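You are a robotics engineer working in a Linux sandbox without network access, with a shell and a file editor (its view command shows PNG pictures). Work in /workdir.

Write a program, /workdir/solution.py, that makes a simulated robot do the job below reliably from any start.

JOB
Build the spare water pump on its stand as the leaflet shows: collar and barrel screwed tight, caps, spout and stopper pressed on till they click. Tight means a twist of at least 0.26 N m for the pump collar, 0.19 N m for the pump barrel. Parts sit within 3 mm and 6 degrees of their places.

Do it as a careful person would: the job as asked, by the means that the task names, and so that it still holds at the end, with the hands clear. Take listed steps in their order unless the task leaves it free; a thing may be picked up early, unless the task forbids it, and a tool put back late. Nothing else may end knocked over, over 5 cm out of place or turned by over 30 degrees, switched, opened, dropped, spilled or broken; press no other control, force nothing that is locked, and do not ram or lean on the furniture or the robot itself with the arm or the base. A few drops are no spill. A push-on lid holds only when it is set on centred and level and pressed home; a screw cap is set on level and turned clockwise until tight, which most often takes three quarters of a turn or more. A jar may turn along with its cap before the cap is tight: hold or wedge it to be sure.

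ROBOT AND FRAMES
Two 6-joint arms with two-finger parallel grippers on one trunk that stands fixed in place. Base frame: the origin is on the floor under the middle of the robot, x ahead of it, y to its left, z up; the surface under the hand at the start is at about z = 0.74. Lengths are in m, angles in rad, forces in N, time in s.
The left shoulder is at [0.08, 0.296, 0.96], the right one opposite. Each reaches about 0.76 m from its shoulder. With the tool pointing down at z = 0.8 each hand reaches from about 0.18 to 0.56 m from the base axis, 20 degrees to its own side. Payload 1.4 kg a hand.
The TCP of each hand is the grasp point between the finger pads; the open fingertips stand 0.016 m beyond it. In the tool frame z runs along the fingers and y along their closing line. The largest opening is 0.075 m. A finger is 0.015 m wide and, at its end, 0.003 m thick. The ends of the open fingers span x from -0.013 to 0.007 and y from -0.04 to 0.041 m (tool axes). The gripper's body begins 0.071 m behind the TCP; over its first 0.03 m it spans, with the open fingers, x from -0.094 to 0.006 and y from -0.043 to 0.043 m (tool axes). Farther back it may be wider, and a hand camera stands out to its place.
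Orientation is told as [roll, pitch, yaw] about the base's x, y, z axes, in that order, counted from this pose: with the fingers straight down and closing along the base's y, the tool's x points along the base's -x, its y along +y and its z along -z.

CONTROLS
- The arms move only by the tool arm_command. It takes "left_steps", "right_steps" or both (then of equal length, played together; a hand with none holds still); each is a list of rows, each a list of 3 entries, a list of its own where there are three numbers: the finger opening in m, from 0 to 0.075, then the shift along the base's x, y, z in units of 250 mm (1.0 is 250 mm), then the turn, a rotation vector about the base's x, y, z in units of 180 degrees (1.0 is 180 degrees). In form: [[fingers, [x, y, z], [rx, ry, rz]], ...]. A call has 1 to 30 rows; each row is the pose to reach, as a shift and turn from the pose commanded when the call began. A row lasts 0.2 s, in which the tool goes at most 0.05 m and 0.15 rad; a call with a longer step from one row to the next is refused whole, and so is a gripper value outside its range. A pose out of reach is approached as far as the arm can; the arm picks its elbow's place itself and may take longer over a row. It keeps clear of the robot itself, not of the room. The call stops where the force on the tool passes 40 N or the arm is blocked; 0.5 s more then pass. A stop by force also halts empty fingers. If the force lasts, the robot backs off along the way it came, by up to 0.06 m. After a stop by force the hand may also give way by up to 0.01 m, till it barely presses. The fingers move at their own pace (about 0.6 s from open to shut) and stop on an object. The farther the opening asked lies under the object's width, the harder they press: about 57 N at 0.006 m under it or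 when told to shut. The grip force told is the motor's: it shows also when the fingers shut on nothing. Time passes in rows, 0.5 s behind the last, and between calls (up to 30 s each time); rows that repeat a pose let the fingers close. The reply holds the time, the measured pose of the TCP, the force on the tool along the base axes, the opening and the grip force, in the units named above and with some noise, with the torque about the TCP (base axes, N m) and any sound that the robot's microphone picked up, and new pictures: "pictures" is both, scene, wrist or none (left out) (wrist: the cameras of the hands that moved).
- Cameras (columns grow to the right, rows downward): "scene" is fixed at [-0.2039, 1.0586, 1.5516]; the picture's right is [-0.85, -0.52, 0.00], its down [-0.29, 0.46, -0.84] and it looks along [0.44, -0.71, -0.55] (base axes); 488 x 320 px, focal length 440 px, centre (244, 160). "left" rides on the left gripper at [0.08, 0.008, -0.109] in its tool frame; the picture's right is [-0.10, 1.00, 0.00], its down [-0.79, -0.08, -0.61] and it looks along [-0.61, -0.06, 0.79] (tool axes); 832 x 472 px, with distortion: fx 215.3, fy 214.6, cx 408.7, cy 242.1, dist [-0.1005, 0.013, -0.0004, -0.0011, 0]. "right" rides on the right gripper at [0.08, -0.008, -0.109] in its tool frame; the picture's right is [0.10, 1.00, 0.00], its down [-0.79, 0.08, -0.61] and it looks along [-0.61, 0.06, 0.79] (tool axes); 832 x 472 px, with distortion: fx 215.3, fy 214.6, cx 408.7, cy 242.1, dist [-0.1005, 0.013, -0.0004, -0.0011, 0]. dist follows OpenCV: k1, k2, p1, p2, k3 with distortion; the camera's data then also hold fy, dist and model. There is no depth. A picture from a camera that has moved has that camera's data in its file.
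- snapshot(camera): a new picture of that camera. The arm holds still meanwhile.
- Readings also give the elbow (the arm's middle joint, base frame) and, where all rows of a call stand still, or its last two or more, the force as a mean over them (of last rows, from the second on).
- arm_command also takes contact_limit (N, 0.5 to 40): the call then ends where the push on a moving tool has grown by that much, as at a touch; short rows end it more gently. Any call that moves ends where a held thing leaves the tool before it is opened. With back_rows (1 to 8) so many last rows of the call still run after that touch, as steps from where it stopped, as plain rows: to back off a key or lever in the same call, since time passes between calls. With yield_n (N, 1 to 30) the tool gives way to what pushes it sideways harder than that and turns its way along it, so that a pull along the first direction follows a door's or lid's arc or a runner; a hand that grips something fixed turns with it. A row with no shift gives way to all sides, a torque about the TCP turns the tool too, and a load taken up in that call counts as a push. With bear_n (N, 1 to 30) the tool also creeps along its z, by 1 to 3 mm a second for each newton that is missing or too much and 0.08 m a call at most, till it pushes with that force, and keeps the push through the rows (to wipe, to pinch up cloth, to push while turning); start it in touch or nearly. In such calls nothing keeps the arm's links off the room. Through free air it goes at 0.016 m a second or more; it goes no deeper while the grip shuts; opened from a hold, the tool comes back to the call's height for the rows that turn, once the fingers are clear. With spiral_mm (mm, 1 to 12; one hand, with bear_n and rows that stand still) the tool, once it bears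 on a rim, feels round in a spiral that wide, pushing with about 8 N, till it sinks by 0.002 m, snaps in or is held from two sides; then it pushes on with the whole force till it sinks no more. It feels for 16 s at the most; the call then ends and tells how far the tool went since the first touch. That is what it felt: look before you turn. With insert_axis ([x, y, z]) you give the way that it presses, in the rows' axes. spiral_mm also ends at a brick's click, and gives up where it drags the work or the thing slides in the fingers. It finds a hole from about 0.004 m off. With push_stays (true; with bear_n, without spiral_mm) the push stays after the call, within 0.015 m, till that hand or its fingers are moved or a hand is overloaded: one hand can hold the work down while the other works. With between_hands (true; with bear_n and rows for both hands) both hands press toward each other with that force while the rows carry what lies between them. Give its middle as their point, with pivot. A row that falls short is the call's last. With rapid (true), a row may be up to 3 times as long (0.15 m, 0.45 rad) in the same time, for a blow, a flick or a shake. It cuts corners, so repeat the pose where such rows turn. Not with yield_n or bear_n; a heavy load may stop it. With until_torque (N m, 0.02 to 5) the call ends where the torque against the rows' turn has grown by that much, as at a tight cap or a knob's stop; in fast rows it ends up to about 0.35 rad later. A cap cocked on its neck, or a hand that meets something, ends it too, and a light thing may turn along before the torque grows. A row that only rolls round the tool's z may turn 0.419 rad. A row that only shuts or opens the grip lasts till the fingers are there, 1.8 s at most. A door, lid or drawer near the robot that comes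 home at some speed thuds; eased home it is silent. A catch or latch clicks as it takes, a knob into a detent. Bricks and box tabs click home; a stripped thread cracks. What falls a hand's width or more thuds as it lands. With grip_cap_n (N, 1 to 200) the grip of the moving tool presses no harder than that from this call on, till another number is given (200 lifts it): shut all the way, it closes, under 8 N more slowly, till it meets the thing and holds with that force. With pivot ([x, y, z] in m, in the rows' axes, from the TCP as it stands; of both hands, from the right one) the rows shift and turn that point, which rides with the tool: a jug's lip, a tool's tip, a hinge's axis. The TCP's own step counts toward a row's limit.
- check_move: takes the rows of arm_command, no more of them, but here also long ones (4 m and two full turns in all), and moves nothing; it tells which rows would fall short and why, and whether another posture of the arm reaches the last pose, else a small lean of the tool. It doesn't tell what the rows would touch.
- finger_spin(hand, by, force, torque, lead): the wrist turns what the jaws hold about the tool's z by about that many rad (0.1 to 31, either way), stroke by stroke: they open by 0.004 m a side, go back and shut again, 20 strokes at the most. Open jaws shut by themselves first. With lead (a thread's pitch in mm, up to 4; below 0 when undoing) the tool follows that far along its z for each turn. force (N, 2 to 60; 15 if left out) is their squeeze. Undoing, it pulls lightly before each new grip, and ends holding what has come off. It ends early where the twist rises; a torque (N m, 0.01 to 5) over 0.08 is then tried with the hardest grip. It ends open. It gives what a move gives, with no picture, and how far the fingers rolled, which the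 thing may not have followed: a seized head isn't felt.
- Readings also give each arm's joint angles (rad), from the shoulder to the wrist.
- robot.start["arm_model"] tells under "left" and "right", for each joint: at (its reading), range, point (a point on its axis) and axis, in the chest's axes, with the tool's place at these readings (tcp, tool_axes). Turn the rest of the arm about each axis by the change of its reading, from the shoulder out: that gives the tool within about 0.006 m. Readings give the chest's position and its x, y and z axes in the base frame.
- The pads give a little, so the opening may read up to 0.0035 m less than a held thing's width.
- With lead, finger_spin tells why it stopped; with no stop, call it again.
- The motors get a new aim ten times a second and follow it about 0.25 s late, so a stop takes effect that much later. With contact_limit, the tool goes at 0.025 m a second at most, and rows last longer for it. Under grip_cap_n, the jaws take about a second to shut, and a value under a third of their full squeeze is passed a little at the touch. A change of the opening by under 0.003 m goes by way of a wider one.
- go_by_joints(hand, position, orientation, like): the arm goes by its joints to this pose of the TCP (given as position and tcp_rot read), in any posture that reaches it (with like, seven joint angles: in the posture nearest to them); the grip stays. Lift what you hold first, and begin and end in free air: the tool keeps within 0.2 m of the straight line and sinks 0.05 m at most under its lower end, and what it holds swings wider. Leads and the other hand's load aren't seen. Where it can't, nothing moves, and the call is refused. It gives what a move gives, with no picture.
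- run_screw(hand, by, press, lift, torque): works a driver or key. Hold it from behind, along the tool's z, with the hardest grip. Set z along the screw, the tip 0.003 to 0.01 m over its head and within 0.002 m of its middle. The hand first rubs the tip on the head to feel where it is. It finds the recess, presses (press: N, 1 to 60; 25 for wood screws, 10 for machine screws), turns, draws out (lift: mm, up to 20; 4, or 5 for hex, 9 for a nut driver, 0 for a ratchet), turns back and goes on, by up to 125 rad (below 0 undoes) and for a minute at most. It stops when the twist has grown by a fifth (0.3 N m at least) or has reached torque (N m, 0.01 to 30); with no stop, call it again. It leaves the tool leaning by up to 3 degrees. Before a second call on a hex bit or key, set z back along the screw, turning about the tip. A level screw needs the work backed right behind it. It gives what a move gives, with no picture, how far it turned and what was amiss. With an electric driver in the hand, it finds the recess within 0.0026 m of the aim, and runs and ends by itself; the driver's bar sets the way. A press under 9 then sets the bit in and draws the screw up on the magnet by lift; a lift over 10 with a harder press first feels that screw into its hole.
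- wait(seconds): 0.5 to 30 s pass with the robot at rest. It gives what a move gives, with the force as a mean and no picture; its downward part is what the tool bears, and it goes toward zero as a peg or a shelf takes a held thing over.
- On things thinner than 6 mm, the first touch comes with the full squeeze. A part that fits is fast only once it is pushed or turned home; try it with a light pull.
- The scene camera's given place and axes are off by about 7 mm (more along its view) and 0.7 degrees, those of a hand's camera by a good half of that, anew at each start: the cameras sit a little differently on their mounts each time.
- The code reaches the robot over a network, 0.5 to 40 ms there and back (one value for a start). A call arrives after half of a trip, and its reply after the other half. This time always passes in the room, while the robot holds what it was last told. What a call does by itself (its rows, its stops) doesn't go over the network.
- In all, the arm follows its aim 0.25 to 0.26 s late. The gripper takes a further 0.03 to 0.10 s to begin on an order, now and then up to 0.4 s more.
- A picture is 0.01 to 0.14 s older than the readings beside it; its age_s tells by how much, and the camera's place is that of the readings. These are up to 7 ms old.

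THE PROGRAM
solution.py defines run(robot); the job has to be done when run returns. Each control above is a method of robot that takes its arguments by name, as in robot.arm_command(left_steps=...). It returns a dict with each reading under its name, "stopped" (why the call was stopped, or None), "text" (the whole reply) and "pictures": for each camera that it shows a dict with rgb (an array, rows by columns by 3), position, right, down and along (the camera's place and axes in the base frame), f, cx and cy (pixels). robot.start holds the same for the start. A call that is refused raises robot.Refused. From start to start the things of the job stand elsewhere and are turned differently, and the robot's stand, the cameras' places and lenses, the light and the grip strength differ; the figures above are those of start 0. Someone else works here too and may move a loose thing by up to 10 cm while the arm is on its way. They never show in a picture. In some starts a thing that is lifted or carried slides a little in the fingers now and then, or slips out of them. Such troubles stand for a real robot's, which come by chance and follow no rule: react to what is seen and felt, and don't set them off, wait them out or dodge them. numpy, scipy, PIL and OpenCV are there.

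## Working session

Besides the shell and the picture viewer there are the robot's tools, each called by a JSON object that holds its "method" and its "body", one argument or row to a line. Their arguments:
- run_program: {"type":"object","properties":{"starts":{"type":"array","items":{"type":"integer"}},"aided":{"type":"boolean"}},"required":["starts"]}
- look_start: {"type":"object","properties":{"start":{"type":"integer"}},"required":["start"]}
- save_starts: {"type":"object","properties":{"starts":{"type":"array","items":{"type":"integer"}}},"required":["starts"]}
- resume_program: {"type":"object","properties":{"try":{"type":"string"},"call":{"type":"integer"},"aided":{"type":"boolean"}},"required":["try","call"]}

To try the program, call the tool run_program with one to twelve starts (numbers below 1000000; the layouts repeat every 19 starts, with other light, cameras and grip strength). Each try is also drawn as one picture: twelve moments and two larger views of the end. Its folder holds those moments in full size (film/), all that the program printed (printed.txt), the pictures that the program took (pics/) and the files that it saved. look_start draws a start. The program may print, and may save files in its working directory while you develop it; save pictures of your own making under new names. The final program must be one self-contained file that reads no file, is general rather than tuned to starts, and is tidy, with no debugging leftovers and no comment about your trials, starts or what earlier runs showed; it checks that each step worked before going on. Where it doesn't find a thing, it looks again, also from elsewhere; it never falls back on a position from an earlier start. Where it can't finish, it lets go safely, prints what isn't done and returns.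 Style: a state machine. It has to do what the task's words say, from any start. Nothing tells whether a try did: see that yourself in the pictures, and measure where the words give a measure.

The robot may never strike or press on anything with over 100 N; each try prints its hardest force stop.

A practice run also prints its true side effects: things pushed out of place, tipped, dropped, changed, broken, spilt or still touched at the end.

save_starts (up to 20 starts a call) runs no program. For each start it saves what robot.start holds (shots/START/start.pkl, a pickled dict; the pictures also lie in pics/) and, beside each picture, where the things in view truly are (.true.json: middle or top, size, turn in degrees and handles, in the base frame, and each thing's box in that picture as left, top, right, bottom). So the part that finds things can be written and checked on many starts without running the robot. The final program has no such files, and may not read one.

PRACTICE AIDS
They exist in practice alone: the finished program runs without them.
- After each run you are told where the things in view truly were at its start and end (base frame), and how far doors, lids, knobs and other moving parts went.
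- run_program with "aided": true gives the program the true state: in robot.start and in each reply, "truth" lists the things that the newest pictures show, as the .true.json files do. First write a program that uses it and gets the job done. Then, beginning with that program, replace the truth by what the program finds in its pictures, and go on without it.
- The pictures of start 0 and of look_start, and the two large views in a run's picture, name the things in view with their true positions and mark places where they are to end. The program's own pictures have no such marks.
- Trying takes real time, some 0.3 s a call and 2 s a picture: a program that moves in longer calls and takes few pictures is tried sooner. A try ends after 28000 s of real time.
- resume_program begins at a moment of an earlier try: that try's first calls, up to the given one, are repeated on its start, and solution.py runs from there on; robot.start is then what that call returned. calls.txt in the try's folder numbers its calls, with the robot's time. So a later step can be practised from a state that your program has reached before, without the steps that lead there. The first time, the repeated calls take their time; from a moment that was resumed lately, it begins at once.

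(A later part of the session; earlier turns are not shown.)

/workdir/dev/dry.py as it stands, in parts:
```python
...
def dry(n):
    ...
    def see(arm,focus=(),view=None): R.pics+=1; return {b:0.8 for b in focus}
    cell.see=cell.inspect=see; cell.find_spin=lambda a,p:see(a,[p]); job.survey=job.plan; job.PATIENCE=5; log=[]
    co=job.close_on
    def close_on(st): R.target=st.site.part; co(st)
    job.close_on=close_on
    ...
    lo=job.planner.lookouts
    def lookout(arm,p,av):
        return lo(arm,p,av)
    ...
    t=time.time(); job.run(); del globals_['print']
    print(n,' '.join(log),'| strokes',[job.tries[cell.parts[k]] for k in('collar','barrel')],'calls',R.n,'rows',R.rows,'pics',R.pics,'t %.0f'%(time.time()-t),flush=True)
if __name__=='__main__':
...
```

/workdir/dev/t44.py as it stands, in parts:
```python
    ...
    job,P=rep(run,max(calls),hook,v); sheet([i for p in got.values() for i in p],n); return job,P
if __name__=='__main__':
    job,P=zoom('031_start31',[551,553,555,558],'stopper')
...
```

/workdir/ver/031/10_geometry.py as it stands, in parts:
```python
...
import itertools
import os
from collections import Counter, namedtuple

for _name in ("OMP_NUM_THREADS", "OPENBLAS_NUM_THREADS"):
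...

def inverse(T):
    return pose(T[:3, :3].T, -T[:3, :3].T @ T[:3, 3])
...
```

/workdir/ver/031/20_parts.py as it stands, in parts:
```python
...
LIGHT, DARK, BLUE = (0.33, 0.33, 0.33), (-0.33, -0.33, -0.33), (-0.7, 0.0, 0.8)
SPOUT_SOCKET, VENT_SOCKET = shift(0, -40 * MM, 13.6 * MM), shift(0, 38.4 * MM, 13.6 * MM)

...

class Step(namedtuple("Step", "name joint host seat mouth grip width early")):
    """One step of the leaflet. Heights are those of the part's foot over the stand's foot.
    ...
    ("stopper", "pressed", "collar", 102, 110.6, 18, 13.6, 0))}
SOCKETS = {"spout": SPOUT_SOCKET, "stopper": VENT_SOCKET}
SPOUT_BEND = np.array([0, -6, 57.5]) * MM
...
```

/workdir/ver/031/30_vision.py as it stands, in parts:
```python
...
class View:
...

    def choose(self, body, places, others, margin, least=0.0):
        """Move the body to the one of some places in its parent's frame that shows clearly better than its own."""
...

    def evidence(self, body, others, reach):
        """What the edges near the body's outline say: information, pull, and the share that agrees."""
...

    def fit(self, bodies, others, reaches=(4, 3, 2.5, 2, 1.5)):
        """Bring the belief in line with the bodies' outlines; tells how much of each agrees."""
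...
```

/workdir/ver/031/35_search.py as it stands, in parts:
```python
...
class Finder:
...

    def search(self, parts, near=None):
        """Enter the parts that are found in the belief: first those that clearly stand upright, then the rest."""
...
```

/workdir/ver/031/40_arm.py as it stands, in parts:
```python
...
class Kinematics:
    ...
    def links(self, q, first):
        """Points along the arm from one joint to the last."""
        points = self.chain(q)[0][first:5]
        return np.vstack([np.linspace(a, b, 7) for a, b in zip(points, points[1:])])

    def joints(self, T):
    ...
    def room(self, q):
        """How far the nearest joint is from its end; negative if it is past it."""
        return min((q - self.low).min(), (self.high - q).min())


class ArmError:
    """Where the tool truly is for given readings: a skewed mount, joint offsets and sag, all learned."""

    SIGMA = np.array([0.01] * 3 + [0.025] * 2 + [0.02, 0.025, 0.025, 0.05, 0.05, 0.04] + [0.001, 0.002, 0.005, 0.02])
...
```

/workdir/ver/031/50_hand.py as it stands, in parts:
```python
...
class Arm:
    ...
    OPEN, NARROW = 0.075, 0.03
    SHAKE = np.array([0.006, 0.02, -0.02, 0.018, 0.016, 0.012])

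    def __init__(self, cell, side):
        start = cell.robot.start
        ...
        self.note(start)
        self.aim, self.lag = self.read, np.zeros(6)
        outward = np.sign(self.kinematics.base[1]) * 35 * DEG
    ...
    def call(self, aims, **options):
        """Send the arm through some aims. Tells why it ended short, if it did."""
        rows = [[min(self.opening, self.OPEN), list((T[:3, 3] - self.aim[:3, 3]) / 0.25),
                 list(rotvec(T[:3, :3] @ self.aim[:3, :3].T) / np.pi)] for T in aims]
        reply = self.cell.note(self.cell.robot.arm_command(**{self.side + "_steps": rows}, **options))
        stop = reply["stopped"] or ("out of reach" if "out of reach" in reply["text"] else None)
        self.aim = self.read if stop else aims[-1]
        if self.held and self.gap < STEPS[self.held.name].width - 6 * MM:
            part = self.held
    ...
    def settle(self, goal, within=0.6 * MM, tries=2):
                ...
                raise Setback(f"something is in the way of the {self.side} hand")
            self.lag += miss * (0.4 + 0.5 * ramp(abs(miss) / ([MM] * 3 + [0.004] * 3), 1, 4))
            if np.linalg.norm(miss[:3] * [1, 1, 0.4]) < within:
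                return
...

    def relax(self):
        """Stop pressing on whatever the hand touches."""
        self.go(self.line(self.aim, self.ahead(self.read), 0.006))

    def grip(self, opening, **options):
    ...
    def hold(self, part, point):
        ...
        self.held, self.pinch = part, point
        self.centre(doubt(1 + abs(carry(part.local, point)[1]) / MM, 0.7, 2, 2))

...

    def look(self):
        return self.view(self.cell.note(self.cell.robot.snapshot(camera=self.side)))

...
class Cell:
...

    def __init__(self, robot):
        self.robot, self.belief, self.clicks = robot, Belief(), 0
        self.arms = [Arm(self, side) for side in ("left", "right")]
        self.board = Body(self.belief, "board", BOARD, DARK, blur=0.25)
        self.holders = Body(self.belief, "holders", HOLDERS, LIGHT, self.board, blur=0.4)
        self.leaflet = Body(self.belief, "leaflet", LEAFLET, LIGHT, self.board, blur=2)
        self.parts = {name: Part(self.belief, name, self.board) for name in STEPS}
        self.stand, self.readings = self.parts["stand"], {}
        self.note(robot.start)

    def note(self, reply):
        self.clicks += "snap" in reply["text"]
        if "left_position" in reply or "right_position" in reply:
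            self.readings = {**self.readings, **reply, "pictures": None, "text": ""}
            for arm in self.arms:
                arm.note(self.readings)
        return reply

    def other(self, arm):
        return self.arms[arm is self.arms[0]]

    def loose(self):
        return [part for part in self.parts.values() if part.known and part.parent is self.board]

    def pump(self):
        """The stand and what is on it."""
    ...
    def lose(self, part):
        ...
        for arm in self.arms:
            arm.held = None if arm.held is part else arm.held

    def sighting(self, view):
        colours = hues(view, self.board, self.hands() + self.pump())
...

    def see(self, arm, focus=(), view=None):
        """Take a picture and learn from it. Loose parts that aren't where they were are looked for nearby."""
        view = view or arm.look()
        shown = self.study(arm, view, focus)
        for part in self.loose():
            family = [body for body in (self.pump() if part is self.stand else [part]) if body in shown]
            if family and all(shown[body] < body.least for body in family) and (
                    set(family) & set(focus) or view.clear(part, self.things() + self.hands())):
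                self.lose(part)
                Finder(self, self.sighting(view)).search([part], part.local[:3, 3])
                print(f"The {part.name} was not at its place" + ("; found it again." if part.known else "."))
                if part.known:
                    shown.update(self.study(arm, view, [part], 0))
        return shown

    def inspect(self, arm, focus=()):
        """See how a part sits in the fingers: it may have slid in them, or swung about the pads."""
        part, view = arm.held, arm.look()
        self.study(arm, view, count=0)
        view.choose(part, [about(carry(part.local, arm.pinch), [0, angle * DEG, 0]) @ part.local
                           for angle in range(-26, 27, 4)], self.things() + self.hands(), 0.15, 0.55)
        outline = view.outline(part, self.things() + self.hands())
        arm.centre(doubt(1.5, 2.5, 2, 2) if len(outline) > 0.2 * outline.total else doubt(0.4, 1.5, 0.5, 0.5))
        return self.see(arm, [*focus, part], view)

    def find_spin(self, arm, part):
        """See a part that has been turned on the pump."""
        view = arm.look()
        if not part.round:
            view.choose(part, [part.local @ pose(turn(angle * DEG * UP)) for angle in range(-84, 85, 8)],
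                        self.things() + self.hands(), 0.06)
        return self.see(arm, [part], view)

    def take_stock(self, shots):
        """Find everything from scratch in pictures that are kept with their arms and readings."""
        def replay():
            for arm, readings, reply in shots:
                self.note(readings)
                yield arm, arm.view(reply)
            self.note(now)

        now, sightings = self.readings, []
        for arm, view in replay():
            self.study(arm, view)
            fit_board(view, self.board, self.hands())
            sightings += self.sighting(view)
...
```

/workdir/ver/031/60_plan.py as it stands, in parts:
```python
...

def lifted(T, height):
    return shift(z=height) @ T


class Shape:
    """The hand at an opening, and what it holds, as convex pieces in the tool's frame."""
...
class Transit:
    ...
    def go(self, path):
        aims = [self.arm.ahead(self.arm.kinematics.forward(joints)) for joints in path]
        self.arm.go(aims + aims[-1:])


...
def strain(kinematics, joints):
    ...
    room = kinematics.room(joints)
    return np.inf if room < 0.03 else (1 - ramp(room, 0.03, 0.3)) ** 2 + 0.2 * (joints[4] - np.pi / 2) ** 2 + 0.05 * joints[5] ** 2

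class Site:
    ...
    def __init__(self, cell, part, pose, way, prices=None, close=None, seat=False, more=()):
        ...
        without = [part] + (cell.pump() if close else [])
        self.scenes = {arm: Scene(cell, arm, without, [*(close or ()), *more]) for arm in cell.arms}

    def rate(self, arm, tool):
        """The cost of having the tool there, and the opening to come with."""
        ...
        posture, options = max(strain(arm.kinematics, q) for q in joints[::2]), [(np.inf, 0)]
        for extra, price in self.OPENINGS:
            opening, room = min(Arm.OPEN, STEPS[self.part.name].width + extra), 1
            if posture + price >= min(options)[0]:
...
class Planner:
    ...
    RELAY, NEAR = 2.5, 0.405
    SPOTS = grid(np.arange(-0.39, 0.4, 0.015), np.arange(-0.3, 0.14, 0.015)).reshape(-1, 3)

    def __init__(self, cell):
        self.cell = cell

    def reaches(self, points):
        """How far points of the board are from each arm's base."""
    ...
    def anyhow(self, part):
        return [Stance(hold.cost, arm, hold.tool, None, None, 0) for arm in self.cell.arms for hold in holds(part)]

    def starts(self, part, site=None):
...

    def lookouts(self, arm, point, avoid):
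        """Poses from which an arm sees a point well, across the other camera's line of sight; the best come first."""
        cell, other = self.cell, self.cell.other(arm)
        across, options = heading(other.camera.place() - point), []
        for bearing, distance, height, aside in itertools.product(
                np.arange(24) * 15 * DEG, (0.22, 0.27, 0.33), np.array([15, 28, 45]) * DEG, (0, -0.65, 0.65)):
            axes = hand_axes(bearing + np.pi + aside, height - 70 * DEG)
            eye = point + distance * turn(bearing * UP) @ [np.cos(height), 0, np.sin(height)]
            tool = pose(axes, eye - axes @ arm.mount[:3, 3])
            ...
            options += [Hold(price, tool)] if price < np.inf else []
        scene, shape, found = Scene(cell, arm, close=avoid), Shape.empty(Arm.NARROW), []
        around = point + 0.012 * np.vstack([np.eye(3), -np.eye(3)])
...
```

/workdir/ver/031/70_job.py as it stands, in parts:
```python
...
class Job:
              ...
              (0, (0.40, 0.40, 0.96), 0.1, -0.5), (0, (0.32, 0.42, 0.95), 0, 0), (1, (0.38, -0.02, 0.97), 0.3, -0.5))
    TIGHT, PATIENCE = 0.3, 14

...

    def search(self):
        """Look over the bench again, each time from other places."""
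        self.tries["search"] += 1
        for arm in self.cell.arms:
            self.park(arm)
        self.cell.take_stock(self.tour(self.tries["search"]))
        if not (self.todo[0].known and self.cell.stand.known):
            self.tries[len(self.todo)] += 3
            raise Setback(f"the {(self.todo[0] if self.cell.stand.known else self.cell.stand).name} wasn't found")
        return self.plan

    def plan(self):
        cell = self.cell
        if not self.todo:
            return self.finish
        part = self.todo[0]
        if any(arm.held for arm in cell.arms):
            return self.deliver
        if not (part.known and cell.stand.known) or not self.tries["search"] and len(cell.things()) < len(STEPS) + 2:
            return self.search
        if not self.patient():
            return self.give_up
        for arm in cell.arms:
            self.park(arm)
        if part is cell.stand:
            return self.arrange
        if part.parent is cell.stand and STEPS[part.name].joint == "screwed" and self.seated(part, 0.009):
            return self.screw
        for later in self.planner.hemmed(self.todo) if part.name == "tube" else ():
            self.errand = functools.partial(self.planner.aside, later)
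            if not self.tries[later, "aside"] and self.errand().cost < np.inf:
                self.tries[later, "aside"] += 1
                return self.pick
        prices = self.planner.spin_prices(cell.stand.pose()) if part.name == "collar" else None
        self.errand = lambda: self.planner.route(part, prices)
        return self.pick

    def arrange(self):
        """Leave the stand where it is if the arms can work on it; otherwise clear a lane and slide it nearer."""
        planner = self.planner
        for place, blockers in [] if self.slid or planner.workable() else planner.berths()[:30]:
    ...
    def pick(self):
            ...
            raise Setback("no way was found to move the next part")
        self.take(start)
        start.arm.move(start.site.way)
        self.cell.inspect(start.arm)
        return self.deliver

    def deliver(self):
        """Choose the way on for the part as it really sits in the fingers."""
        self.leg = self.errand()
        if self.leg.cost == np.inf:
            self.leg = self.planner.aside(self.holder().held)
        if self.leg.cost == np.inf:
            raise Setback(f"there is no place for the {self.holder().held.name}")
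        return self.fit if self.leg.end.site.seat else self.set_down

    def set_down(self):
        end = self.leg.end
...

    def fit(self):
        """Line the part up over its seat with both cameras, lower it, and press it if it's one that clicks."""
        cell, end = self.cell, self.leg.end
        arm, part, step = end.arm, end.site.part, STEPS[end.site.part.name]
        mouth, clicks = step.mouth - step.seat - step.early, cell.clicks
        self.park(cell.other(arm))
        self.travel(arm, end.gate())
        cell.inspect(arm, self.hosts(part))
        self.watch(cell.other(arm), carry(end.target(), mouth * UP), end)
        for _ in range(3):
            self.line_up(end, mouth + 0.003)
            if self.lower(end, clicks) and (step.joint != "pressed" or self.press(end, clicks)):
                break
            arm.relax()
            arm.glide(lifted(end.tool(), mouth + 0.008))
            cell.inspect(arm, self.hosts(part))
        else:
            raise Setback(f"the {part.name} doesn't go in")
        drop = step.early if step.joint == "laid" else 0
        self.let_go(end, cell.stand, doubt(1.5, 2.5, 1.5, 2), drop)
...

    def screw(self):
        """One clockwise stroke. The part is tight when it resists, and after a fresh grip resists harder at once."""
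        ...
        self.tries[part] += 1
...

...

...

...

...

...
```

```bash
cd /workdir/dev; python - <<'EOF'
from ed import *
# sockets, grips, slack
sub('20','shift(0, -40 * MM, 13.6 * MM), shift(0, 38.4 * MM, 13.6 * MM)','shift(0, -39.5 * MM, 13.6 * MM), shift(0, 37.8 * MM, 13.6 * MM)')
between('20','class Step(','SOCKETS = ','''class Step(namedtuple("Step", "name joint host seat mouth grip width early slack")):
    """One step of the leaflet. Heights are those of the part's foot over the stand's foot.

    The part goes onto its `host`, touches the pump first at `mouth` and ends at `seat`. The pads take it
    `grip` over its foot, where it is `width` wide, and let it go `early` over its seat. Within `slack` of
    that height it is past every ledge that could hold it up."""


STEPS = {name: Step(name, joint, host, *np.array(sizes) * MM) for name, joint, host, *sizes in (
    ("stand", "stood", None, 0, 0, 81, 48.2, 0, 0),
    ("seal", "laid", "stand", 82, 90, 12, 47.4, 4, 2.5),
    ("collar", "screwed", "stand", 77, 93, 12, 57, 6, 5),
    ("tube", "laid", "collar", 27, 96.4, 82, 21.2, 0, 7),
    ("pin", "laid", "tube", 101, 110.5, 15, 13, 3, 4),
    ("valve cap", "pressed", "tube", 101, 119, 17, 26.8, 0, 6),
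    ("spring", "laid", "valve cap", 97, 124, 29, 32.6, 0, 8),
    ("bellows", "laid", "collar", 97, 131.3, 31, 40.2, 0, 6),
    ("plunger", "laid", "bellows", 130, 136.7, 31, 33.6, 0, 4),
    ("barrel", "screwed", "collar", 97, 170, 38, 55.2, 6, 2.4),
    ("push cap", "pressed", "plunger", 160, 170, 9, 43, 0, 6),
    ("spout", "pressed", "collar", 98, 110.6, 41, 10.2, 0, 7),
    ("stopper", "pressed", "collar", 102, 110, 18, 13.6, 0, 5))}
''')
# wrist motor
sub('40','''        """Points along the arm from one joint to the last."""
        points = self.chain(q)[0][first:5]
        return np.vstack([np.linspace(a, b, 7) for a, b in zip(points, points[1:])])
''','''        """Points along the arm from one joint to the last, and in the motor that stands out from the wrist."""
        points, axes, _ = self.chain(q)
        motor = points[4] + 0.06 * self.sign * axes[4] + 0.1 * (points[3] - points[4])
        return np.vstack([np.linspace(a, b, 7) for a, b in zip(points[first:4], points[first + 1:])] + [motor])
''')
sub('40','''        return min((q - self.low).min(), (self.high - q).min())
''','''        return min((q - self.low).min(), (self.high - q).min())

    def within_reach(self, T):
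        q = self.joints(T)
        return T if self.room(q) > 0.005 else self.forward(np.clip(q, self.low + 0.005, self.high - 0.005))
''')
# calibration
sub('50','''    def look(self):
''','''    def calibrate(self, views):
        """Find where the camera sits on the hand: there the open fingers stand out dark in all views."""
        outline = views[0].outline(self.fingers)
        offsets = np.stack(np.meshgrid(*[np.arange(-15, 16, 1.5)] * 2, np.arange(-18, 19, 3)), -1).reshape(-1, 1, 3) * MM
        pixels = views[0].local_pixels(carry(inverse(self.camera.pose()), outline.points) - offsets)
        light = sum(np.log(cv2.blur(np.float32(view.image).mean(2), (3, 3)) + 8) for view in views) / len(views)
        rise = sample(light, pixels + 1.5 * outline.normals) - sample(light, pixels - 1.5 * outline.normals)
        best = offsets[np.tanh(rise / 0.3).mean(1).argmax(), 0]
        self.camera.put(self.tool, self.camera.local @ pose(t=best), doubt(1.5, 2.5, 0.35, 0.35))

    def look(self):
''')
sub('50','''        now, sightings = self.readings, []
''','''        now, sightings = self.readings, []
        for arm in () if self.leaflet.known else self.arms:
            arm.calibrate([view for owner, view in replay() if owner is arm])
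''')
EOF
cat > t47.py <<'EOF'
from t38 import *
def survey(run):
    out={}
    def hook(job,P):
        ts=job.cell.take_stock
        def take(shots): ts(shots); out['shots']=shots; raise Stop
        job.cell.take_stock=take
    job,P=rep(run,99,hook,None); return job,P,out['shots']
if __name__=='__main__':
  for run in sys.argv[1:]:
    job,P,shots=survey(run); cell=job.cell; s=''
    for A,rd,r in shots:
        cell.note(rd); v=A.view(r); sh=cell.study(A,v); s+=' %s%.2f/%.2f'%(A.side[0],sh[A.fingers],sh.get(cell.stand,0))
    print(run,s,[(job.G['inverse'](a.mount)@a.camera.local)[:3,3].round(4)*1000 for a in cell.arms],[k for k,p in cell.parts.items() if not p.known],flush=True)
EOF
(python t47.py 031_start20 031_start21 031_start22 031_start23 031_start25 > /tmp/a.txt &  python t47.py 031_start29 031_start31 031_start33 031_start34 > /tmp/b.txt; wait); cat /tmp/a.txt /tmp/b.txt
```

```text
031_start20  l0.51/0.45 r0.54/0.43 r0.58/0.44 r0.52/0.00 l0.84/0.42 l0.89/0.00 l0.59/0.43 r0.92/0.51 [array([-4.2,  0.2, -7.7]), array([-3.3,  2.3,  0. ])] []
031_start21  l0.75/0.56 r0.56/0.47 r0.67/0.49 r0.47/0.52 l0.91/0.55 l0.85/0.00 l0.84/0.51 r0.92/0.53 [array([2.1, 0.2, 2.5]), array([ 2.9,  2.6, -2.2])] []
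031_start22  l0.74/0.53 r0.58/0.56 r0.58/0.57 r0.91/0.54 l0.80/0.50 l0.92/0.47 l0.77/0.51 r0.93/0.59 [array([-2.3,  3.7, -2.9]), array([-2.1, -1.3,  0.8])] []
031_start23  l0.84/0.51 r0.62/0.55 r0.57/0.57 r0.93/0.60 l0.90/0.47 l0.94/0.00 l0.84/0.46 r0.92/0.56 [array([1. , 2.6, 8.7]), array([1.4, 2.6, 2.6])] []
031_start25  l0.57/0.47 r0.55/0.50 r0.64/0.47 r0.72/0.51 l0.86/0.46 l0.87/0.38 l0.65/0.44 r0.93/0.49 [array([-4.4,  1.1, -0.5]), array([-3.2, -1. , -6.1])] []
031_start29  l0.52/0.42 r0.65/0.46 r0.64/0.45 r0.57/0.51 l0.83/0.39 l0.91/0.00 l0.73/0.43 r0.92/0.57 [array([ 1.2, 11.3, -8.6]), array([ 0.4,  2.5, -2.4])] []
031_start31  l0.70/0.00 r0.40/0.65 r0.50/0.00 r0.82/0.59 l0.86/0.55 l0.93/0.54 l0.80/0.00 r0.90/0.59 [array([-1.1, -0.5,  0.6]), array([-0.1,  5.1,  0.2])] []
031_start33  l0.65/0.00 r0.34/0.57 r0.61/0.52 r0.78/0.54 l0.90/0.62 l0.91/0.52 l0.83/0.55 r0.80/0.56 [array([-0. ,  0.9,  0.3]), array([0.4, 4.4, 1.4])] []
031_start34  l0.57/0.56 r0.57/0.54 r0.60/0.57 r0.66/0.61 l0.85/0.55 l0.86/0.55 l0.59/0.55 r0.86/0.55 [array([-0.8, -0.6, -6.4]), array([ 1.5,  0.9, -1. ])] []
```

```bash
cd /workdir/dev; python - <<'EOF'
from ed import *
between('30','    def choose(self','    def evidence(','''    def choose(self, body, places, others, margin, least=0.0, reach=10):
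        """Move the body to the one of some places in its parent's frame that shows clearly better than its own.

        Tells whether there was one."""
        places, scores, shares = [body.local] + places, [], []
        for body.local in places:
            outline = self.outline(body, others)
            shares.append(len(outline) / max(outline.total, 1))
            scores.append(self.matches(outline, reach).max() if len(outline) > 12 and shares[-1] > 0.2 else 0)
        scores = scores * ramp(np.array(shares), 0, 0.9 * shares[0] + 0.01)
        better = scores[0] > 0 and scores.max() > max(least, scores[0] + margin)
        body.local = places[scores.argmax() if better else 0]
        return better

''')
# arm
sub('50','''        """Send the arm through some aims. Tells why it ended short, if it did."""
''','''        """Send the arm through some aims. Tells why it ended short, if it did."""
        aims = [self.kinematics.within_reach(aim) for aim in aims]
''')
sub('50','''self.cell.robot.arm_command(**{self.side + "_steps": rows}, **options))
''','''self.cell.robot.arm_command(**{self.side + "_steps": rows}, **options))
        self.cell.listen(self, reply["text"])
''')
sub('50','''            self.lag += miss * (0.4 + 0.5 * ramp(abs(miss) / ([MM] * 3 + [0.004] * 3), 1, 4))
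''','''            gain = 0.4 + 0.3 * ramp(abs(miss) / ([MM] * 3 + [0.004] * 3), 1, 4)
            self.lag = np.clip(self.lag + gain * miss, *self.LAG)
''')
sub('50','''    SHAKE = np.array([0.006, 0.02, -0.02, 0.018, 0.016, 0.012])
''','''    SHAKE = np.array([0.006, 0.02, -0.02, 0.018, 0.016, 0.012])
    LAG = np.array([[-0.005, -0.005, -0.003, -0.03, -0.03, -0.03], [0.005, 0.005, 0.008, 0.03, 0.03, 0.03]])
''')
sub('50','''    def relax(self):
        """Stop pressing on whatever the hand touches."""
        self.go(self.line(self.aim, self.ahead(self.read), 0.006))
''','''    def relax(self, sink=0.0):
        """Stop pressing on whatever the hand touches, but for a slight push downward."""
        self.go(self.line(self.aim, lifted(self.ahead(self.read), -sink), 0.006))
''')
sub('50','''self.centre(doubt(1 + abs(carry(part.local, point)[1]) / MM, 0.7, 2, 2))''','''self.centre(doubt(1 + abs(carry(part.local, point)[1]) / MM, 0.7, 1, 2))''')
sub('50','''        self.robot, self.belief, self.clicks = robot, Belief(), 0
''','''        self.robot, self.belief, self.clicked, self.misses = robot, Belief(), set(), 0
''')
sub('50','''        self.clicks += "snap" in reply["text"]
''','')
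sub('50','''    def other(self, arm):
''','''    def listen(self, arm, text):
        """A snap tells that the held part has clicked on, a pop that the nearest one has come off again."""
        for sound in re.findall(r"\\b(?:snap|pop)\\b", text):
            if sound == "snap" and arm.held:
                self.clicked.add(arm.held)
            elif sound == "pop" and self.clicked:
                self.clicked.remove(min(self.clicked, key=lambda part: np.linalg.norm(part.place() - arm.pose()[:3, 3])))

    def other(self, arm):
''')
sub('10','import os\n','import os\nimport re\n')
between('50','    def see(self','    def find_spin(','''    def see(self, arm, focus=(), view=None):
        """Take a picture and learn from it. It is a setback if something in focus isn't at its place."""
        view = view or arm.look()
        shown, gone = self.study(arm, view, focus), []
        for part in self.loose():
            family = [body for body in (self.pump() if part is self.stand else [part]) if body in shown]
            if any(shown[body] > body.least for body in family):
                self.misses *= part is not self.stand
            elif family and (part in focus or view.clear(part, self.things() + self.hands())) and self.trace(arm, view, part):
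                print(f"The {part.name} was not at its place" + ("; found it again." if part.known else "."))
                gone.append(part)
        for part in set(gone) & {*focus, self.stand}:
            raise Setback(f"the {part.name} has moved")
        return shown

    def trace(self, arm, view, part):
        """Look nearby for a part that doesn't show; tells if it's gone. The stand, often in shadow, gets some grace."""
        place, spread, part.known = part.local, self.belief.spread.copy(), False
        Finder(self, self.sighting(view)).search([part], place[:3, 3])
        if part is self.stand:
            self.misses += 1
            if self.misses < 4 and (not part.known or np.linalg.norm((part.local - place)[:3, 3]) < 0.01):
                part.local, self.belief.spread, part.known = place, spread, True
                return False
        if part.known:
            self.study(arm, view, [part], 0)
        return True

    def examine(self, arm, part):
        """See a part that is to be picked; one that stands on an edge may lean over it."""
        view, spot = arm.look(), part.local[:3, 3] * [1, 1, 0]
        if part.parent is self.board and part.name not in ("stand", "spout") and tilt(part.local) < 30 * DEG:
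            places = [place @ pose(turn(heading(part.local[:, 0]) * UP))
                      for place in Finder(self, []).poses(part, spot, part.rests[0])]
            if len(places) > 1 and view.choose(part, places, self.things() + self.hands(), 0.05):
                self.belief.loosen(part, doubt(4, 1.5, 3, 2))
        return self.see(arm, [part], view)

    def inspect(self, arm, focus=()):
        """See how a part sits in the fingers: it may have slid down in them, or swung about the pads."""
        part, view = arm.held, arm.look()
        self.study(arm, view, count=0)
        down = -arm.pose()[2, :3] * [1, 0, 1]
        places = [pose(t=slide * MM * down) @ about(carry(part.local, arm.pinch), [0, angle * DEG, 0]) @ part.local
                  for slide in (0, 4, 8) for angle in range(-20, 21, 5)]
        if view.choose(part, places, self.things() + self.hands(), 0.15, 0.5, reach=2):
            print(f"The {part.name} has shifted in the fingers.")
            arm.centre(doubt(2, 2.5, 2.5, 2))
        else:
            arm.centre(doubt(0.7, 1.5, 0.6, 0.7))
        return self.see(arm, [*focus, part], view)

''')
# lifted is used by the arm too
sub('60','''def lifted(T, height):
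    return shift(z=height) @ T


''','')
sub('10','''def inverse(T):''','''def lifted(T, height):
    return shift(z=height) @ T


def inverse(T):''')
# spots on the board only
sub('60','np.arange(-0.3, 0.14, 0.015)','np.arange(-0.135, 0.14, 0.015)')
# job
sub('70','''        if any(arm.held for arm in cell.arms):
            return self.deliver
''','''        if self.holder():
            return self.deliver if cell.stand.known else self.search
''')
EOF
grep -n "clicks\|\.see(" /workdir/src/*.py
```

```text
/workdir/src/50_hand.py:321:        return self.see(arm, [part], view)
/workdir/src/50_hand.py:335:        return self.see(arm, [*focus, part], view)
/workdir/src/50_hand.py:343:        return self.see(arm, [part], view)
/workdir/src/70_job.py:104:        self.cell.see(arm, [self.cell.stand])
/workdir/src/70_job.py:134:        self.cell.see(arm, [part])
/workdir/src/70_job.py:138:        """Line the part up over its seat with both cameras, lower it, and press it if it's one that clicks."""
/workdir/src/70_job.py:141:        mouth, clicks = step.mouth - step.seat - step.early, cell.clicks
/workdir/src/70_job.py:148:            if self.lower(end, clicks) and (step.joint != "pressed" or self.press(end, clicks)):
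/workdir/src/70_job.py:202:                shown.append(cell.see(arm, self.hosts(part) + [part]).get(part))
/workdir/src/70_job.py:307:        self.come_over(stance, lambda arm, part: self.cell.see(arm, [part]))
/workdir/src/70_job.py:340:                cell.see(eye, self.hosts(part) + [part])
/workdir/src/70_job.py:349:    def lower(self, stance, clicks):
/workdir/src/70_job.py:357:        while height() > enough and self.cell.clicks == clicks:
/workdir/src/70_job.py:368:    def press(self, stance, clicks):
/workdir/src/70_job.py:369:        """Push harder and harder until the part clicks."""
/workdir/src/70_job.py:373:            if self.cell.clicks > clicks or arm.force[2] - force > 28:
/workdir/src/70_job.py:376:        return self.cell.clicks > clicks
```

```bash
cd /workdir/dev; grep -H "left the tool\|thud" ../runs/*/tap.txt | cut -c1-260; python - <<'EOF'
from ed import *
between('50','    def listen(self','    def other(','''    def listen(self, arm, text):
        """A snap tells that the part at hand has clicked on, a pop that it has come off again."""
        pressed = [part for part in self.pump() + [arm.held] if part and STEPS[part.name].joint == "pressed"]
        for sound in re.findall(r"\\b(?:snap|pop)\\b", text) if pressed else ():
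            part = min(pressed, key=lambda part: (part is not arm.held, np.linalg.norm(part.place() - arm.pose()[:3, 3])))
            self.clicked = self.clicked | {part} if sound == "snap" else self.clicked - {part}

''')
sub('50','self.gap < STEPS[self.held.name].width - 6 * MM:','self.gap < 0.5 * STEPS[self.held.name].width:')
sub('50','''self.aim, self.lag = self.read, np.zeros(6)''','''self.aim, self.lag, self.free = self.read, np.zeros(6), None''')
sub('60','''        aims = [self.arm.ahead(self.arm.kinematics.forward(joints)) for joints in path]
        self.arm.go(aims + aims[-1:])
''','''        """Follow a path, and note the height at which the hand is free of what lies under its end."""
        aims = [self.arm.ahead(self.arm.kinematics.forward(joints)) for joints in path]
        self.arm.free = None
        self.arm.go(aims + aims[-1:])
        self.arm.free = self.arm.read[2, 3]
''')
# sight of the socket
sub('60','''        self.scenes = {arm: Scene(cell, arm, without, [*(close or ()), *more]) for arm in cell.arms}
''','''        self.scenes = {arm: Scene(cell, arm, without, [*(close or ()), *more]) for arm in cell.arms}
        self.screens = [cell.parts[name] for name in ("barrel", "push cap") if seat and part.name in SOCKETS]
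''')
sub('60','''        for extra, price in self.OPENINGS:
''','''        if self.screens and posture < np.inf:
            posture += 1.5 * hidden(carry(tool, arm.mount[:3, 3]), carry(self.pose(), [0.008 * UP]), self.screens)[0]
        for extra, price in self.OPENINGS:
''')
sub('60','return np.inf if room < 0.03 else (1 - ramp(room, 0.03, 0.3))','return np.inf if room < 0.04 else (1 - ramp(room, 0.03, 0.3))')
sub('60','''    def __init__(self, cell):
        self.cell = cell

    def reaches''','''    def __init__(self, cell):
        self.cell, self.spurned = cell, Counter()

    def reaches''')
sub('60','''        return [Stance(hold.cost, arm, hold.tool, None, None, 0) for arm in self.cell.arms for hold in holds(part)]
''','''        return [Stance(hold.cost + 0.5 * self.spurned[arm, id(hold.tool)], arm, hold.tool, None, None, 0)
                for arm in self.cell.arms for hold in holds(part)]
''')
sub('60','''    def lookouts(self, arm, point, avoid):
        """Poses from which an arm sees a point well, across the other camera's line of sight; the best come first."""
        cell, other = self.cell, self.cell.other(arm)
        across, options = heading(other.camera.place() - point), []
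''','''    def lookouts(self, arm, point, avoid, eye):
        """Poses from which an arm sees a point well, across the line of sight from an eye; the best come first."""
        cell, other = self.cell, self.cell.other(arm)
        across, options = heading(eye - point), []
''')
between('70','    def __init__(self, robot):','    def survey(','''    def __init__(self, robot):
        self.cell = Cell(robot)
        self.planner, self.todo = Planner(self.cell), list(self.cell.parts.values())
        self.attempts, self.strokes, self.cleared = Counter(), Counter(), set()
        self.errand = self.leg = self.turner = self.lookout = None
        self.slid = self.resisted = False
        self.searches = self.misfits = 0

    def run(self):
        state = self.survey
        while state:
            try:
                state = state()
            except (Setback, self.cell.robot.Refused) as trouble:
                print(f"Setback: {trouble}.")
                state = self.recover if self.patient() else self.give_up

    def patient(self):
        """Count an attempt at the present step; tells whether another is allowed."""
        self.attempts[len(self.todo)] += 1
        return self.attempts[len(self.todo)] <= self.PATIENCE

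    # ---- states

''')
between('70','    def search(self','    def arrange(','''    def search(self):
        """Look over the bench again, each time from other places."""
        self.searches += 1
        for arm in self.cell.arms:
            self.park(arm)
        self.cell.take_stock(self.tour(self.searches))
        for part in self.cell.stand, self.todo[0]:
            if not part.known:
                self.attempts[len(self.todo)] += 3
                raise Setback(f"the {part.name} wasn't found")
        return self.plan

    def plan(self):
        """Decide what comes next. A part that has come unclicked is to be done again."""
        cell = self.cell
        if self.holder():
            return self.deliver if cell.stand.known else self.search
        self.todo = [part for part in cell.parts.values()
                     if part in self.todo or STEPS[part.name].joint == "pressed" and part not in cell.clicked]
        if not self.todo:
            return self.finish
        part = self.todo[0]
        if not (part.known and cell.stand.known) or not self.searches and len(cell.things()) < len(STEPS) + 2:
            return self.search
        if not self.patient():
            return self.give_up
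        for arm in cell.arms:
            self.park(arm)
        if part is cell.stand:
            return self.arrange
        if part.parent is cell.stand and STEPS[part.name].joint == "screwed" and self.seated(part, 0.009):
            return self.screw
        for later in self.planner.hemmed(self.todo) if part.name == "tube" else ():
            self.errand = functools.partial(self.planner.aside, later)
            if later not in self.cleared and self.errand().cost < np.inf:
                self.cleared.add(later)
                return self.pick
        prices = self.planner.spin_prices(cell.stand.pose()) if part.name == "collar" else None
        self.errand = functools.partial(self.planner.route, part, prices)
        return self.pick

''')
sub('70','''        self.take(start)
        start.arm.move(start.site.way)
''','''        self.take(start)
        self.misfits = 0
        start.arm.move(start.site.way)
''')
between('70','    def deliver(self','    def set_down(','''    def deliver(self):
        """Choose the way on for the part as it really sits in the fingers. One that won't go in is taken anew."""
        part = self.holder().held
        for way in [self.errand, functools.partial(self.planner.aside, part)][::-1 if self.misfits > 2 else 1]:
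            self.leg = way()
            if self.leg.cost < np.inf:
                return self.fit if self.leg.end.site.seat else self.set_down
        raise Setback(f"there is no place for the {part.name}")

''')
between('70','    def fit(self','    def screw(','''    def fit(self):
        """Line the part up over its seat with both cameras, lower it, and press it if it's one that clicks."""
        cell, end = self.cell, self.leg.end
        arm, part, step = end.arm, end.site.part, STEPS[end.site.part.name]
        mouth, self.misfits = step.mouth - step.seat - step.early, self.misfits + 1
        if part.name in SOCKETS:
            cell.belief.loosen(cell.parts[step.host], doubt(0.3, 0.2, 0.2, 1.5))
        self.park(cell.other(arm))
        self.travel(arm, end.gate())
        cell.inspect(arm, self.hosts(part))
        self.watch(cell.other(arm), carry(end.target(), mouth * UP), end)
        self.line_up(end, mouth + 0.003)
        if not (self.lower(end) and (step.joint != "pressed" or self.press(end))):
            raise Setback(f"the {part.name} doesn't go in")
        self.let_go(end, cell.stand, doubt(1.5, 2.5, 1.5, 2), step.early if step.joint == "laid" else 0)
        self.turner, self.resisted = None, False
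        return self.check

''')
sub('70','''        self.tries[part] += 1
        if self.tries[part] > 40:
''','''        self.strokes[part] += 1
        if self.strokes[part] > 40:
''')
sub('70','''        if not self.seated(part, 0.0025):
''','''        if not self.seated(part, 0.003 if tight else max(step.slack, 0.003)):
''')
between('70','    def recover(self','    def give_up(','''    def recover(self):
        """Stop pressing and back away upward."""
        self.turner = None
        for arm in self.cell.arms:
            if arm.held is self.cell.stand:
                self.cell.lose(arm.held)
            rise = 0.035 if arm.free is None else arm.free - arm.read[2, 3]
            if rise > 0.008 or not (arm.held or arm.opening):
                arm.relax()
                if not arm.held:
                    arm.release(arm.gap + 0.014)
                arm.move(max(rise, 0) * UP)
        return self.plan

''')
between('70','    def seated(self','    def travel(','''    def seated(self, part, over):
        """Whether a part has clicked on the right way round, or else is centred, level and less than `over` too high."""
        offset = inverse(self.cell.seat(part)) @ part.pose()
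        if STEPS[part.name].joint == "pressed":
            return part in self.cell.clicked and (part.round or abs(heading(offset[:, 0])) < 4.5 * DEG)
        return np.hypot(*offset[:2, 3]) < 3 * MM and -3 * MM < offset[2, 3] < over and tilt(offset) < 5.5 * DEG

''')
between('70','    def tour(self','    def close_on(','''    def tour(self, round_):
        """Pictures of the whole bench; later rounds are taken from a little aside."""
        shots, aside = [], min(round_, 1) * 0.035 * (turn(2.4 * round_ * UP)[:, 0] * [0.5, 1.5, 0] + 0.6 * UP)
        for index, place, yaw, pitch in self.SURVEY:
            arm = self.cell.arms[index]
            arm.opening = arm.opening if arm.held else Arm.OPEN
            transit = Transit(self.cell, arm)
            transit.go(transit.path(pose(hand_axes(yaw, pitch), place + aside), (1,)) or [])
            shots.append((arm, self.cell.readings, self.cell.robot.snapshot(camera=arm.side)))
        return shots

    def come_over(self, stance, look):
        """Bring the hand over a part and see exactly where it is."""
        arm, part = stance.arm, stance.site.part
        self.park(self.cell.other(arm))
        arm.opening, expected = stance.opening, part.local
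        self.travel(arm, stance.gate())
        for _ in range(2):
            before = inverse(arm.pose()) @ stance.tool()
            look(arm, part)
            moved = inverse(expected) @ part.local
            if np.linalg.norm(moved[:3, 3]) > 0.012 or moved.trace() < 3.97:
                raise Setback(f"the {part.name} stands otherwise than it seemed")
            change = np.linalg.norm((inverse(arm.pose()) @ stance.tool() - before)[:3, 3])
            arm.settle(stance.gate(), tries=1)
            if change < 0.003:
                break

''')
sub('70','arm.settle(stance.tool(), 1.2 * MM)','arm.settle(stance.tool(), 1.1 * MM, 4)')
sub('70','''        self.come_over(stance, lambda arm, part: self.cell.see(arm, [part]))
''','''        self.come_over(stance, self.cell.examine)
        self.planner.spurned[stance.arm, id(stance.hold)] += 1
''')
sub('70','''        arm.relax()
        now, target =''','''        arm.relax(0.004 * (part in self.cell.clicked))
        now, target =''')
sub('70','''        arm.held = None
        arm.release(stance.opening)
''','''        arm.held = None
        arm.release(stance.opening)
''')
between('70','    def watch(self','    def circle(','''    def watch(self, arm, point, stance):
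        """Send an arm to look at a point, clear of the other's work; after a misfit, from another side than before."""
        skin = hand_skin(round(stance.opening, 2))
        lookouts = self.planner.lookouts(arm, point, [carry(lifted(stance.tool(), height), skin) for height in (0, 0.04)],
                                         stance.arm.camera.place() if self.misfits % 2 else self.lookout)
        arm.opening = Arm.NARROW
        transit = Transit(self.cell, arm)
        transit.go(next(filter(None, (transit.path(goal, (1,)) for goal in lookouts[:12:2])), []))
        self.lookout = arm.camera.place()

    def line_up(self, stance, height):
        """Bring the held part to rest over its seat, until new pictures show no offset."""
        cell, arm, part = self.cell, stance.arm, stance.arm.held
        for attempt in range(4):
            for eye in (cell.other(arm), arm)[:1 + bool(attempt)]:
                cell.see(eye, self.hosts(part) + [part])
            offset = (inverse(stance.target()) @ part.pose())[:3, 3] - height * UP
            if np.hypot(*offset[:2]) > 0.25 * MM or abs(offset[2]) > 2 * MM:
                arm.settle(lifted(stance.tool(), height), 0.3 * MM, 3 if attempt else 2)
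            if attempt and np.hypot(*offset[:2]) < 1.2 * MM:
                return

    def lower(self, stance):
        """Let the part down in short stages; where it stands on an edge, rock it about. Tells if it got down."""
        arm, part, step, rocked = stance.arm, stance.arm.held, STEPS[stance.arm.held.name], 0

        def height():
            return (inverse(stance.target()) @ part.pose())[2, 3]

        while height() > (3.5 if step.joint == "pressed" else 1.2) * MM and part not in self.cell.clicked:
            before = height()
            if rocked:
                arm.rock(lifted(stance.tool(), before - 0.005), rocked * 1.3 * MM)
            else:
                arm.glide(lifted(stance.tool(), max(before - 0.009, -0.004)))
            rocked = 0 if height() < before - 1.5 * MM else rocked + 1
            if rocked > (1 if height() < step.slack else 4):
                return height() < step.slack
        return True

    def press(self, stance):
        """Push harder and harder until the part clicks."""
        arm = stance.arm
        force = arm.force[2]
        for depth in np.arange(0.008, 0.05, 0.005):
            if arm.held in self.cell.clicked or arm.force[2] - force > 28:
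                break
            arm.glide(lifted(stance.tool(), -depth), 0.4, 5)
        return arm.held in self.cell.clicked

''')
sub('70','TIGHT, PATIENCE = 0.3, 14','TIGHT, PATIENCE = 0.3, 18')
EOF
sed -i 's/job.tries\[cell.parts\[k\]\]/job.strokes[cell.parts[k]]/; s/cell.see=cell.inspect=see; cell.find_spin=/cell.see=cell.inspect=see; cell.find_spin=cell.examine=/' dry.py; sed -i 's/def lookout(arm,p,av):/def lookout(arm,p,av,e):/' dry.py; grep -n "self.tries" ../src/*.py; (python dry.py 3 > /tmp/a.txt 2>&1 & python dry.py 18 > /tmp/b.txt 2>&1; wait); cat /tmp/a.txt /tmp/b.txt
```

```text
../runs/019_start0/tap.txt:269 arm_command {'left_steps': 20} t=480.5 [0.4321,0.1546,0.9717] [0.045,-0.162,-0.82] [-0.7,0.1,-0.8] [-0.01,-0.01,-0.01] 0.0541 45.4 | heard: thud
../runs/022_start0/tap.txt:486 arm_command {'left_steps': 5} t=842.9 [0.452,0.1903,0.8999] [0.089,-0.574,-1.991] [0.2,0.1,-1.6] [-0.06,-0.08,0.01] 0.0337 0.0 | heard: thud
../runs/028_start0/tap.txt:124 left_=30 until=0.3 [0.433,0.1168,0.8512] [-3.7,2.2,-0.1] [-0.08,-0.01,-0.06] 0.007 | stopped in row 28 (left hand): the held thing left the tool; the commanded pose is now the measured one
../runs/028_start0/tap.txt:## PRINT Setback: the left arm was stopped: stopped in row 28 (left hand): the held thing left the tool; the commanded pose is now the measured one.
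../runs/031_start21/tap.txt:367 right=9 [0.305,-0.0119,0.9069] [-0.7,-1.3,-0.6] [-0.05,-0.02,0.02] 0.0388 | heard: thud
../runs/031_start21/tap.txt:496 right=17 [0.4041,-0.1062,0.7988] [1.3,-0.4,-2.5] [0.07,0.04,0.04] 0.0219 | stopped in row 4 (right hand): the held thing left the tool; the commanded pose is now the measured one
../runs/031_start23/tap.txt:44 left_=3 grip_=30 [0.4643,0.3491,0.7764] [-2.7,-0.4,0.6] [-0.03,-0.02,-0.04] 0.0164 | stopped in row 3 (left hand): the held thing left the tool; the commanded pose is now the measured one
../runs/031_start33/tap.txt:28 left_=3 [0.2709,-0.1199,0.769] [0.3,-1.0,0.2] [0.01,0.02,0.0] 0.0655 | heard: thud, thud, thud
3 SLIDE155 stand:L12/18(0.3) seal:L0/18(0.1) >0.0 o50/125 colla:L0/18(0.1) >0.6 o50/170 tube:L12/18(0.1) >0.6 o26/127 pin:R12/18(0.2) >0.0 o27/120 valve:L44/12(1.0) >0.0 o22/111 sprin:L12/18(0.2) >0.0 o27/127 bello:R12/18(0.1) >0.0 o27/120 plung:R12/18(0.1) >0.0 o27/120 barre:R12/18(0.2) >0.0 o27/90 push :R12/18(0.2) >0.0 o27/90 spout:R36/18(0.6) >0.0 o27/89 stopp:R12/18(0.2) >2.2 o27/136 The pump is built. | strokes [6, 6] calls 298 rows 3574 pics 110 t 123
18 seal:L0/18(0.1) >0.0 o26/95 colla:L12/18(0.3) >0.9 o32/108 tube:L12/18(0.1) >0.6 o26/114 pin:L12/18(0.2) >0.0 o26/99 valve:L12/18(0.1) >0.0 o26/99 sprin:L12/18(0.2) >0.0 o26/99 Setback: no way was found to move the next part. Setback: no way was found to move the next part. Setback: no way was found to move the next part. Not done: bellows, plunger, barrel, push cap, spout, stopper. | strokes [6, 0] calls 147 rows 1745 pics 55 t 52
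```

```bash
cd /workdir/dev; python - <<'EOF'
from ed import *
sub('60','def lookouts(self, arm, point, avoid, eye):','def lookouts(self, arm, point, avoid, partner):')
sub('60','across the line of sight from an eye;','across the line of sight from `partner`;')
sub('60','across, options = heading(eye - point), []','across, options = heading(partner - point), []')
EOF
cat > t48.py <<'EOF'
from dry import *
import dry as D
class Halt(BaseException): pass
W=Job.watch
def watch(self,arm,point,stance):
    skin = hand_skin(round(stance.opening, 2))
    L=self.planner.lookouts(arm, point, [carry(lifted(stance.tool(), height), skin) for height in (0, 0.04)],stance.arm.camera.place())
    arm.opening=Arm.NARROW; tr=Transit(self.cell,arm); print(len(L),'point',point,'worker',stance.arm.pose()[:3,3],stance.arm.joints(),'start',tr.probe(arm.joints())[1])
    for g in L[:14]: print(g[:3,3],arm.joints_for(g),tr.probe(arm.joints_for(g))[1],[bool(tr.path(g,(c,))) for c in(1,0.4)])
    raise Halt
import builtins
watch.__globals__['print']=builtins.print
Job.watch=lambda *a:(Job.__init__.__globals__.pop('print',None),watch(*a))
try: dry(3)
except Halt: pass
EOF
python t48.py; cat > t49.py <<'EOF'
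from t30 import *
cell=quick(18); P=Planner(cell); b=cell.parts['bellows']; print(b.pose(),b.rests,cell.stand.place())
site=P.source(b); print(site.way)
for h in holds(b):
    print(pitch(h.tool),[round(site.stance(a,h.tool).cost,1) for a in cell.arms],[round(P.seat(b).stance(a,h.tool).cost,1) for a in cell.arms],[[round(P.spot(b,p).stance(a,h.tool).cost,1) for a in cell.arms] for p in P.spots(b)[:3]])
EOF
python t49.py
```

```text
8 point [ 0.3282 -0.0001  0.8389] worker [ 0.3281 -0.      0.884 ] [ 0.8503  0.738   1.2105  1.1928  1.5662 -0.036 ] start [ 5.     14.0196]
[ 0.1843 -0.0756  0.9383] [ 0.8111 -0.3985  2.4013  0.624   1.0068 -0.72  ] [0.4499 7.1232] [False, True]
[ 0.187  -0.0724  0.9665] [ 1.2418 -0.4509  2.3231  0.6799  2.0053  0.5966] [0.9108 9.4666] [False, True]
[ 0.2087 -0.1103  0.9383] [ 0.5667 -0.231   2.2579  0.9677  0.8334 -1.32  ] [0.3861 7.1221] [False, True]
[ 0.1199 -0.0201  0.9665] [ 1.4053 -0.4314  2.3326  0.519   1.7052  0.1949] [3.0361 9.4662] [True, True]
[ 0.1878 -0.1686  0.9276] [ 1.4223 -0.4681  2.5271  1.0588  2.5044  1.5444] [-0.4034  5.2797] [False, True]
[ 0.195  -0.1615  0.9665] [ 0.3663 -0.3418  2.2201  1.3006  0.8219 -1.5904] [2.0378 9.4685] [True, True]
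[ 0.2413 -0.1375  0.9383] [ 0.4022  0.0242  2.0393  1.3151  0.8481 -1.8918] [0.2249 7.1197] [False, True]
[ 0.1728 -0.1184  0.9665] [ 1.3588 -0.1694  2.0854  1.3864  2.264   1.8125] [1.4408 9.47  ] [True, True]
[[ 0.01   -0.6566 -0.7542  0.6441]
 [-0.0004 -0.7542  0.6566 -0.5607]
 [-1.     -0.0062 -0.0078  0.7587]
 [ 0.      0.      0.      1.    ]] [array([[1., 0., 0., 0.],
       [0., 1., 0., 0.],
       [0., 0., 1., 0.],
       [0., 0., 0., 1.]]), array([[-1.    ,  0.    ,  0.    , -0.    ],
       [ 0.    ,  1.    ,  0.    ,  0.    ],
       [-0.    ,  0.    , -1.    ,  0.0397],
       [ 0.    ,  0.    ,  0.    ,  1.    ]]), array([[ 0.    ,  0.    ,  1.    , -0.0199],
       [ 0.    ,  1.    ,  0.    ,  0.    ],
       [-1.    ,  0.    ,  0.    ,  0.02  ],
       [ 0.    ,  0.    ,  0.    ,  1.    ]])] [0.3852 0.037  0.7488]
[0.     0.     0.0483]
0 [inf, inf] [np.float64(0.3), np.float64(1.0)] [[np.float64(0.0), np.float64(0.0)], [np.float64(0.2), np.float64(0.0)], [inf, np.float64(0.0)]]
12 [inf, inf] [np.float64(0.0), np.float64(0.2)] [[np.float64(0.0), np.float64(0.0)], [np.float64(0.0), np.float64(0.0)], [inf, np.float64(0.0)]]
24 [inf, inf] [np.float64(0.0), np.float64(0.0)] [[np.float64(0.0), np.float64(0.1)], [np.float64(0.0), np.float64(0.0)], [np.float64(0.6), np.float64(0.0)]]
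36 [inf, inf] [np.float64(0.0), np.float64(0.0)] [[np.float64(0.0), np.float64(0.1)], [np.float64(0.0), np.float64(0.1)], [np.float64(0.0), np.float64(0.0)]]
44 [inf, inf] [np.float64(0.0), np.float64(0.0)] [[np.float64(0.0), np.float64(0.2)], [np.float64(0.0), np.float64(0.9)], [np.float64(0.0), np.float64(0.1)]]
52 [inf, inf] [np.float64(0.0), np.float64(0.0)] [[np.float64(0.3), np.float64(0.8)], [np.float64(0.3), inf], [np.float64(0.0), np.float64(0.2)]]
65 [inf, inf] [np.float64(0.0), np.float64(0.0)] [[inf, inf], [inf, inf], [inf, inf]]
80 [inf, inf] [np.float64(0.1), np.float64(0.0)] [[inf, inf], [inf, inf], [inf, inf]]
-15 [inf, inf] [np.float64(0.2), np.float64(0.5)] [[np.float64(0.1), np.float64(0.0)], [np.float64(0.2), np.float64(0.0)], [inf, np.float64(0.0)]]
-50 [inf, inf] [np.float64(0.3), np.float64(0.3)] [[inf, inf], [inf, inf], [inf, np.float64(0.6)]]
-65 [inf, inf] [np.float64(0.4), np.float64(0.5)] [[inf, inf], [inf, inf], [inf, inf]]
```

```bash
cd /workdir/dev; python - <<'EOF'
from ed import *
sub('60','''        for bearing, distance, height, aside in itertools.product(
                np.arange(24) * 15 * DEG, (0.22, 0.27, 0.33), np.array([15, 28, 45]) * DEG, (0, -0.65, 0.65)):
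            axes = hand_axes(bearing + np.pi + aside, height - 70 * DEG)
''','''        for bearing, distance, height, (aside, dip) in itertools.product(
                np.arange(24) * 15 * DEG, (0.22, 0.27, 0.33), np.array([15, 28, 45]) * DEG,
                ((0, 70), (-0.65, 70), (0.65, 70), (-0.65, 48), (0.65, 48))):
            axes = hand_axes(bearing + np.pi + aside, height - dip * DEG)
''')
sub('60','close=avoid), Shape.empty(Arm.NARROW), []','close=avoid), Shape.empty(round(max(arm.gap, Arm.NARROW), 3)), []')
sub('70','for goal in lookouts[:12:2])','for goal in lookouts[:9])')
EOF
python t48.py; python - <<'EOF'
from t30 import *
st,log,truth=load_survey(18)
for t in truth: print(t['name'],t.get('centre'),t.get('foot_top_z'),t.get('tilt'))
EOF
ls /workdir/shots/18/pics /workdir/shots/37/pics
```

```text
3 point [ 0.3282 -0.0001  0.8389] worker [ 0.3281 -0.      0.884 ] [ 0.8503  0.738   1.2105  1.1928  1.5662 -0.036 ] start [ 5.     14.0196]
[ 0.1199 -0.0201  0.9665] [ 1.4053 -0.4314  2.3326  0.519   1.7052  0.1949] [3.0361 9.4662] [True, True]
[ 0.195  -0.1615  0.9665] [ 0.3663 -0.3418  2.2201  1.3006  0.8219 -1.5904] [2.0378 9.4685] [True, True]
[ 0.2534 -0.2063  0.9187] [ 0.3708 -0.1288  2.1827  1.2067  1.2192 -1.8584] [1.6502 5.3865] [True, True]
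pump stand [0.381, 0.039, 0.794] [0.749, 0.839] 0
neck seal [0.29, 0.301, 0.754] [0.749, 0.76] 0
dip tube [0.323, 0.417, 0.791] [0.749, 0.833] 0
valve pin [0.263, 0.235, 0.758] [0.749, 0.767] 0
coil spring [0.253, 0.119, 0.766] [0.749, 0.784] 0
pump bellows [0.51, -0.396, 0.76] [0.732, 0.787] 90
pump plunger [0.343, -0.295, 0.769] [0.749, 0.789] 0
pump collar [0.439, 0.32, 0.766] [0.749, 0.783] 0
valve cap [0.368, -0.078, 0.76] [0.749, 0.772] 0
pump barrel [0.519, -0.232, 0.77] [0.738, 0.802] 11
push cap [0.232, 0.021, 0.758] [0.749, 0.766] 0
pump spout [0.3, -0.202, 0.784] [0.752, 0.817] 0
vent stopper [0.267, -0.297, 0.761] [0.749, 0.773] 0
pump board [0.331, 0.038, 0.759] [0.74, 0.779] 0
white lead [0.444, -0.54, 0.743] None None
white plug [0.535, -0.504, 0.747] [0.74, 0.755] 90
pump leaflet [0.618, 0.052, 0.873] [0.74, 1.005] 0
/workdir/shots/18/pics:
000_left.json
000_left.png
000_left.true.json
000_right.json
000_right.png
000_right.true.json
000_scene.json
000_scene.png
000_scene.true.json

/workdir/shots/37/pics:
000_left.json
000_left.png
000_left.true.json
000_right.json
000_right.png
000_right.true.json
000_scene.json
000_scene.png
000_scene.true.json
```

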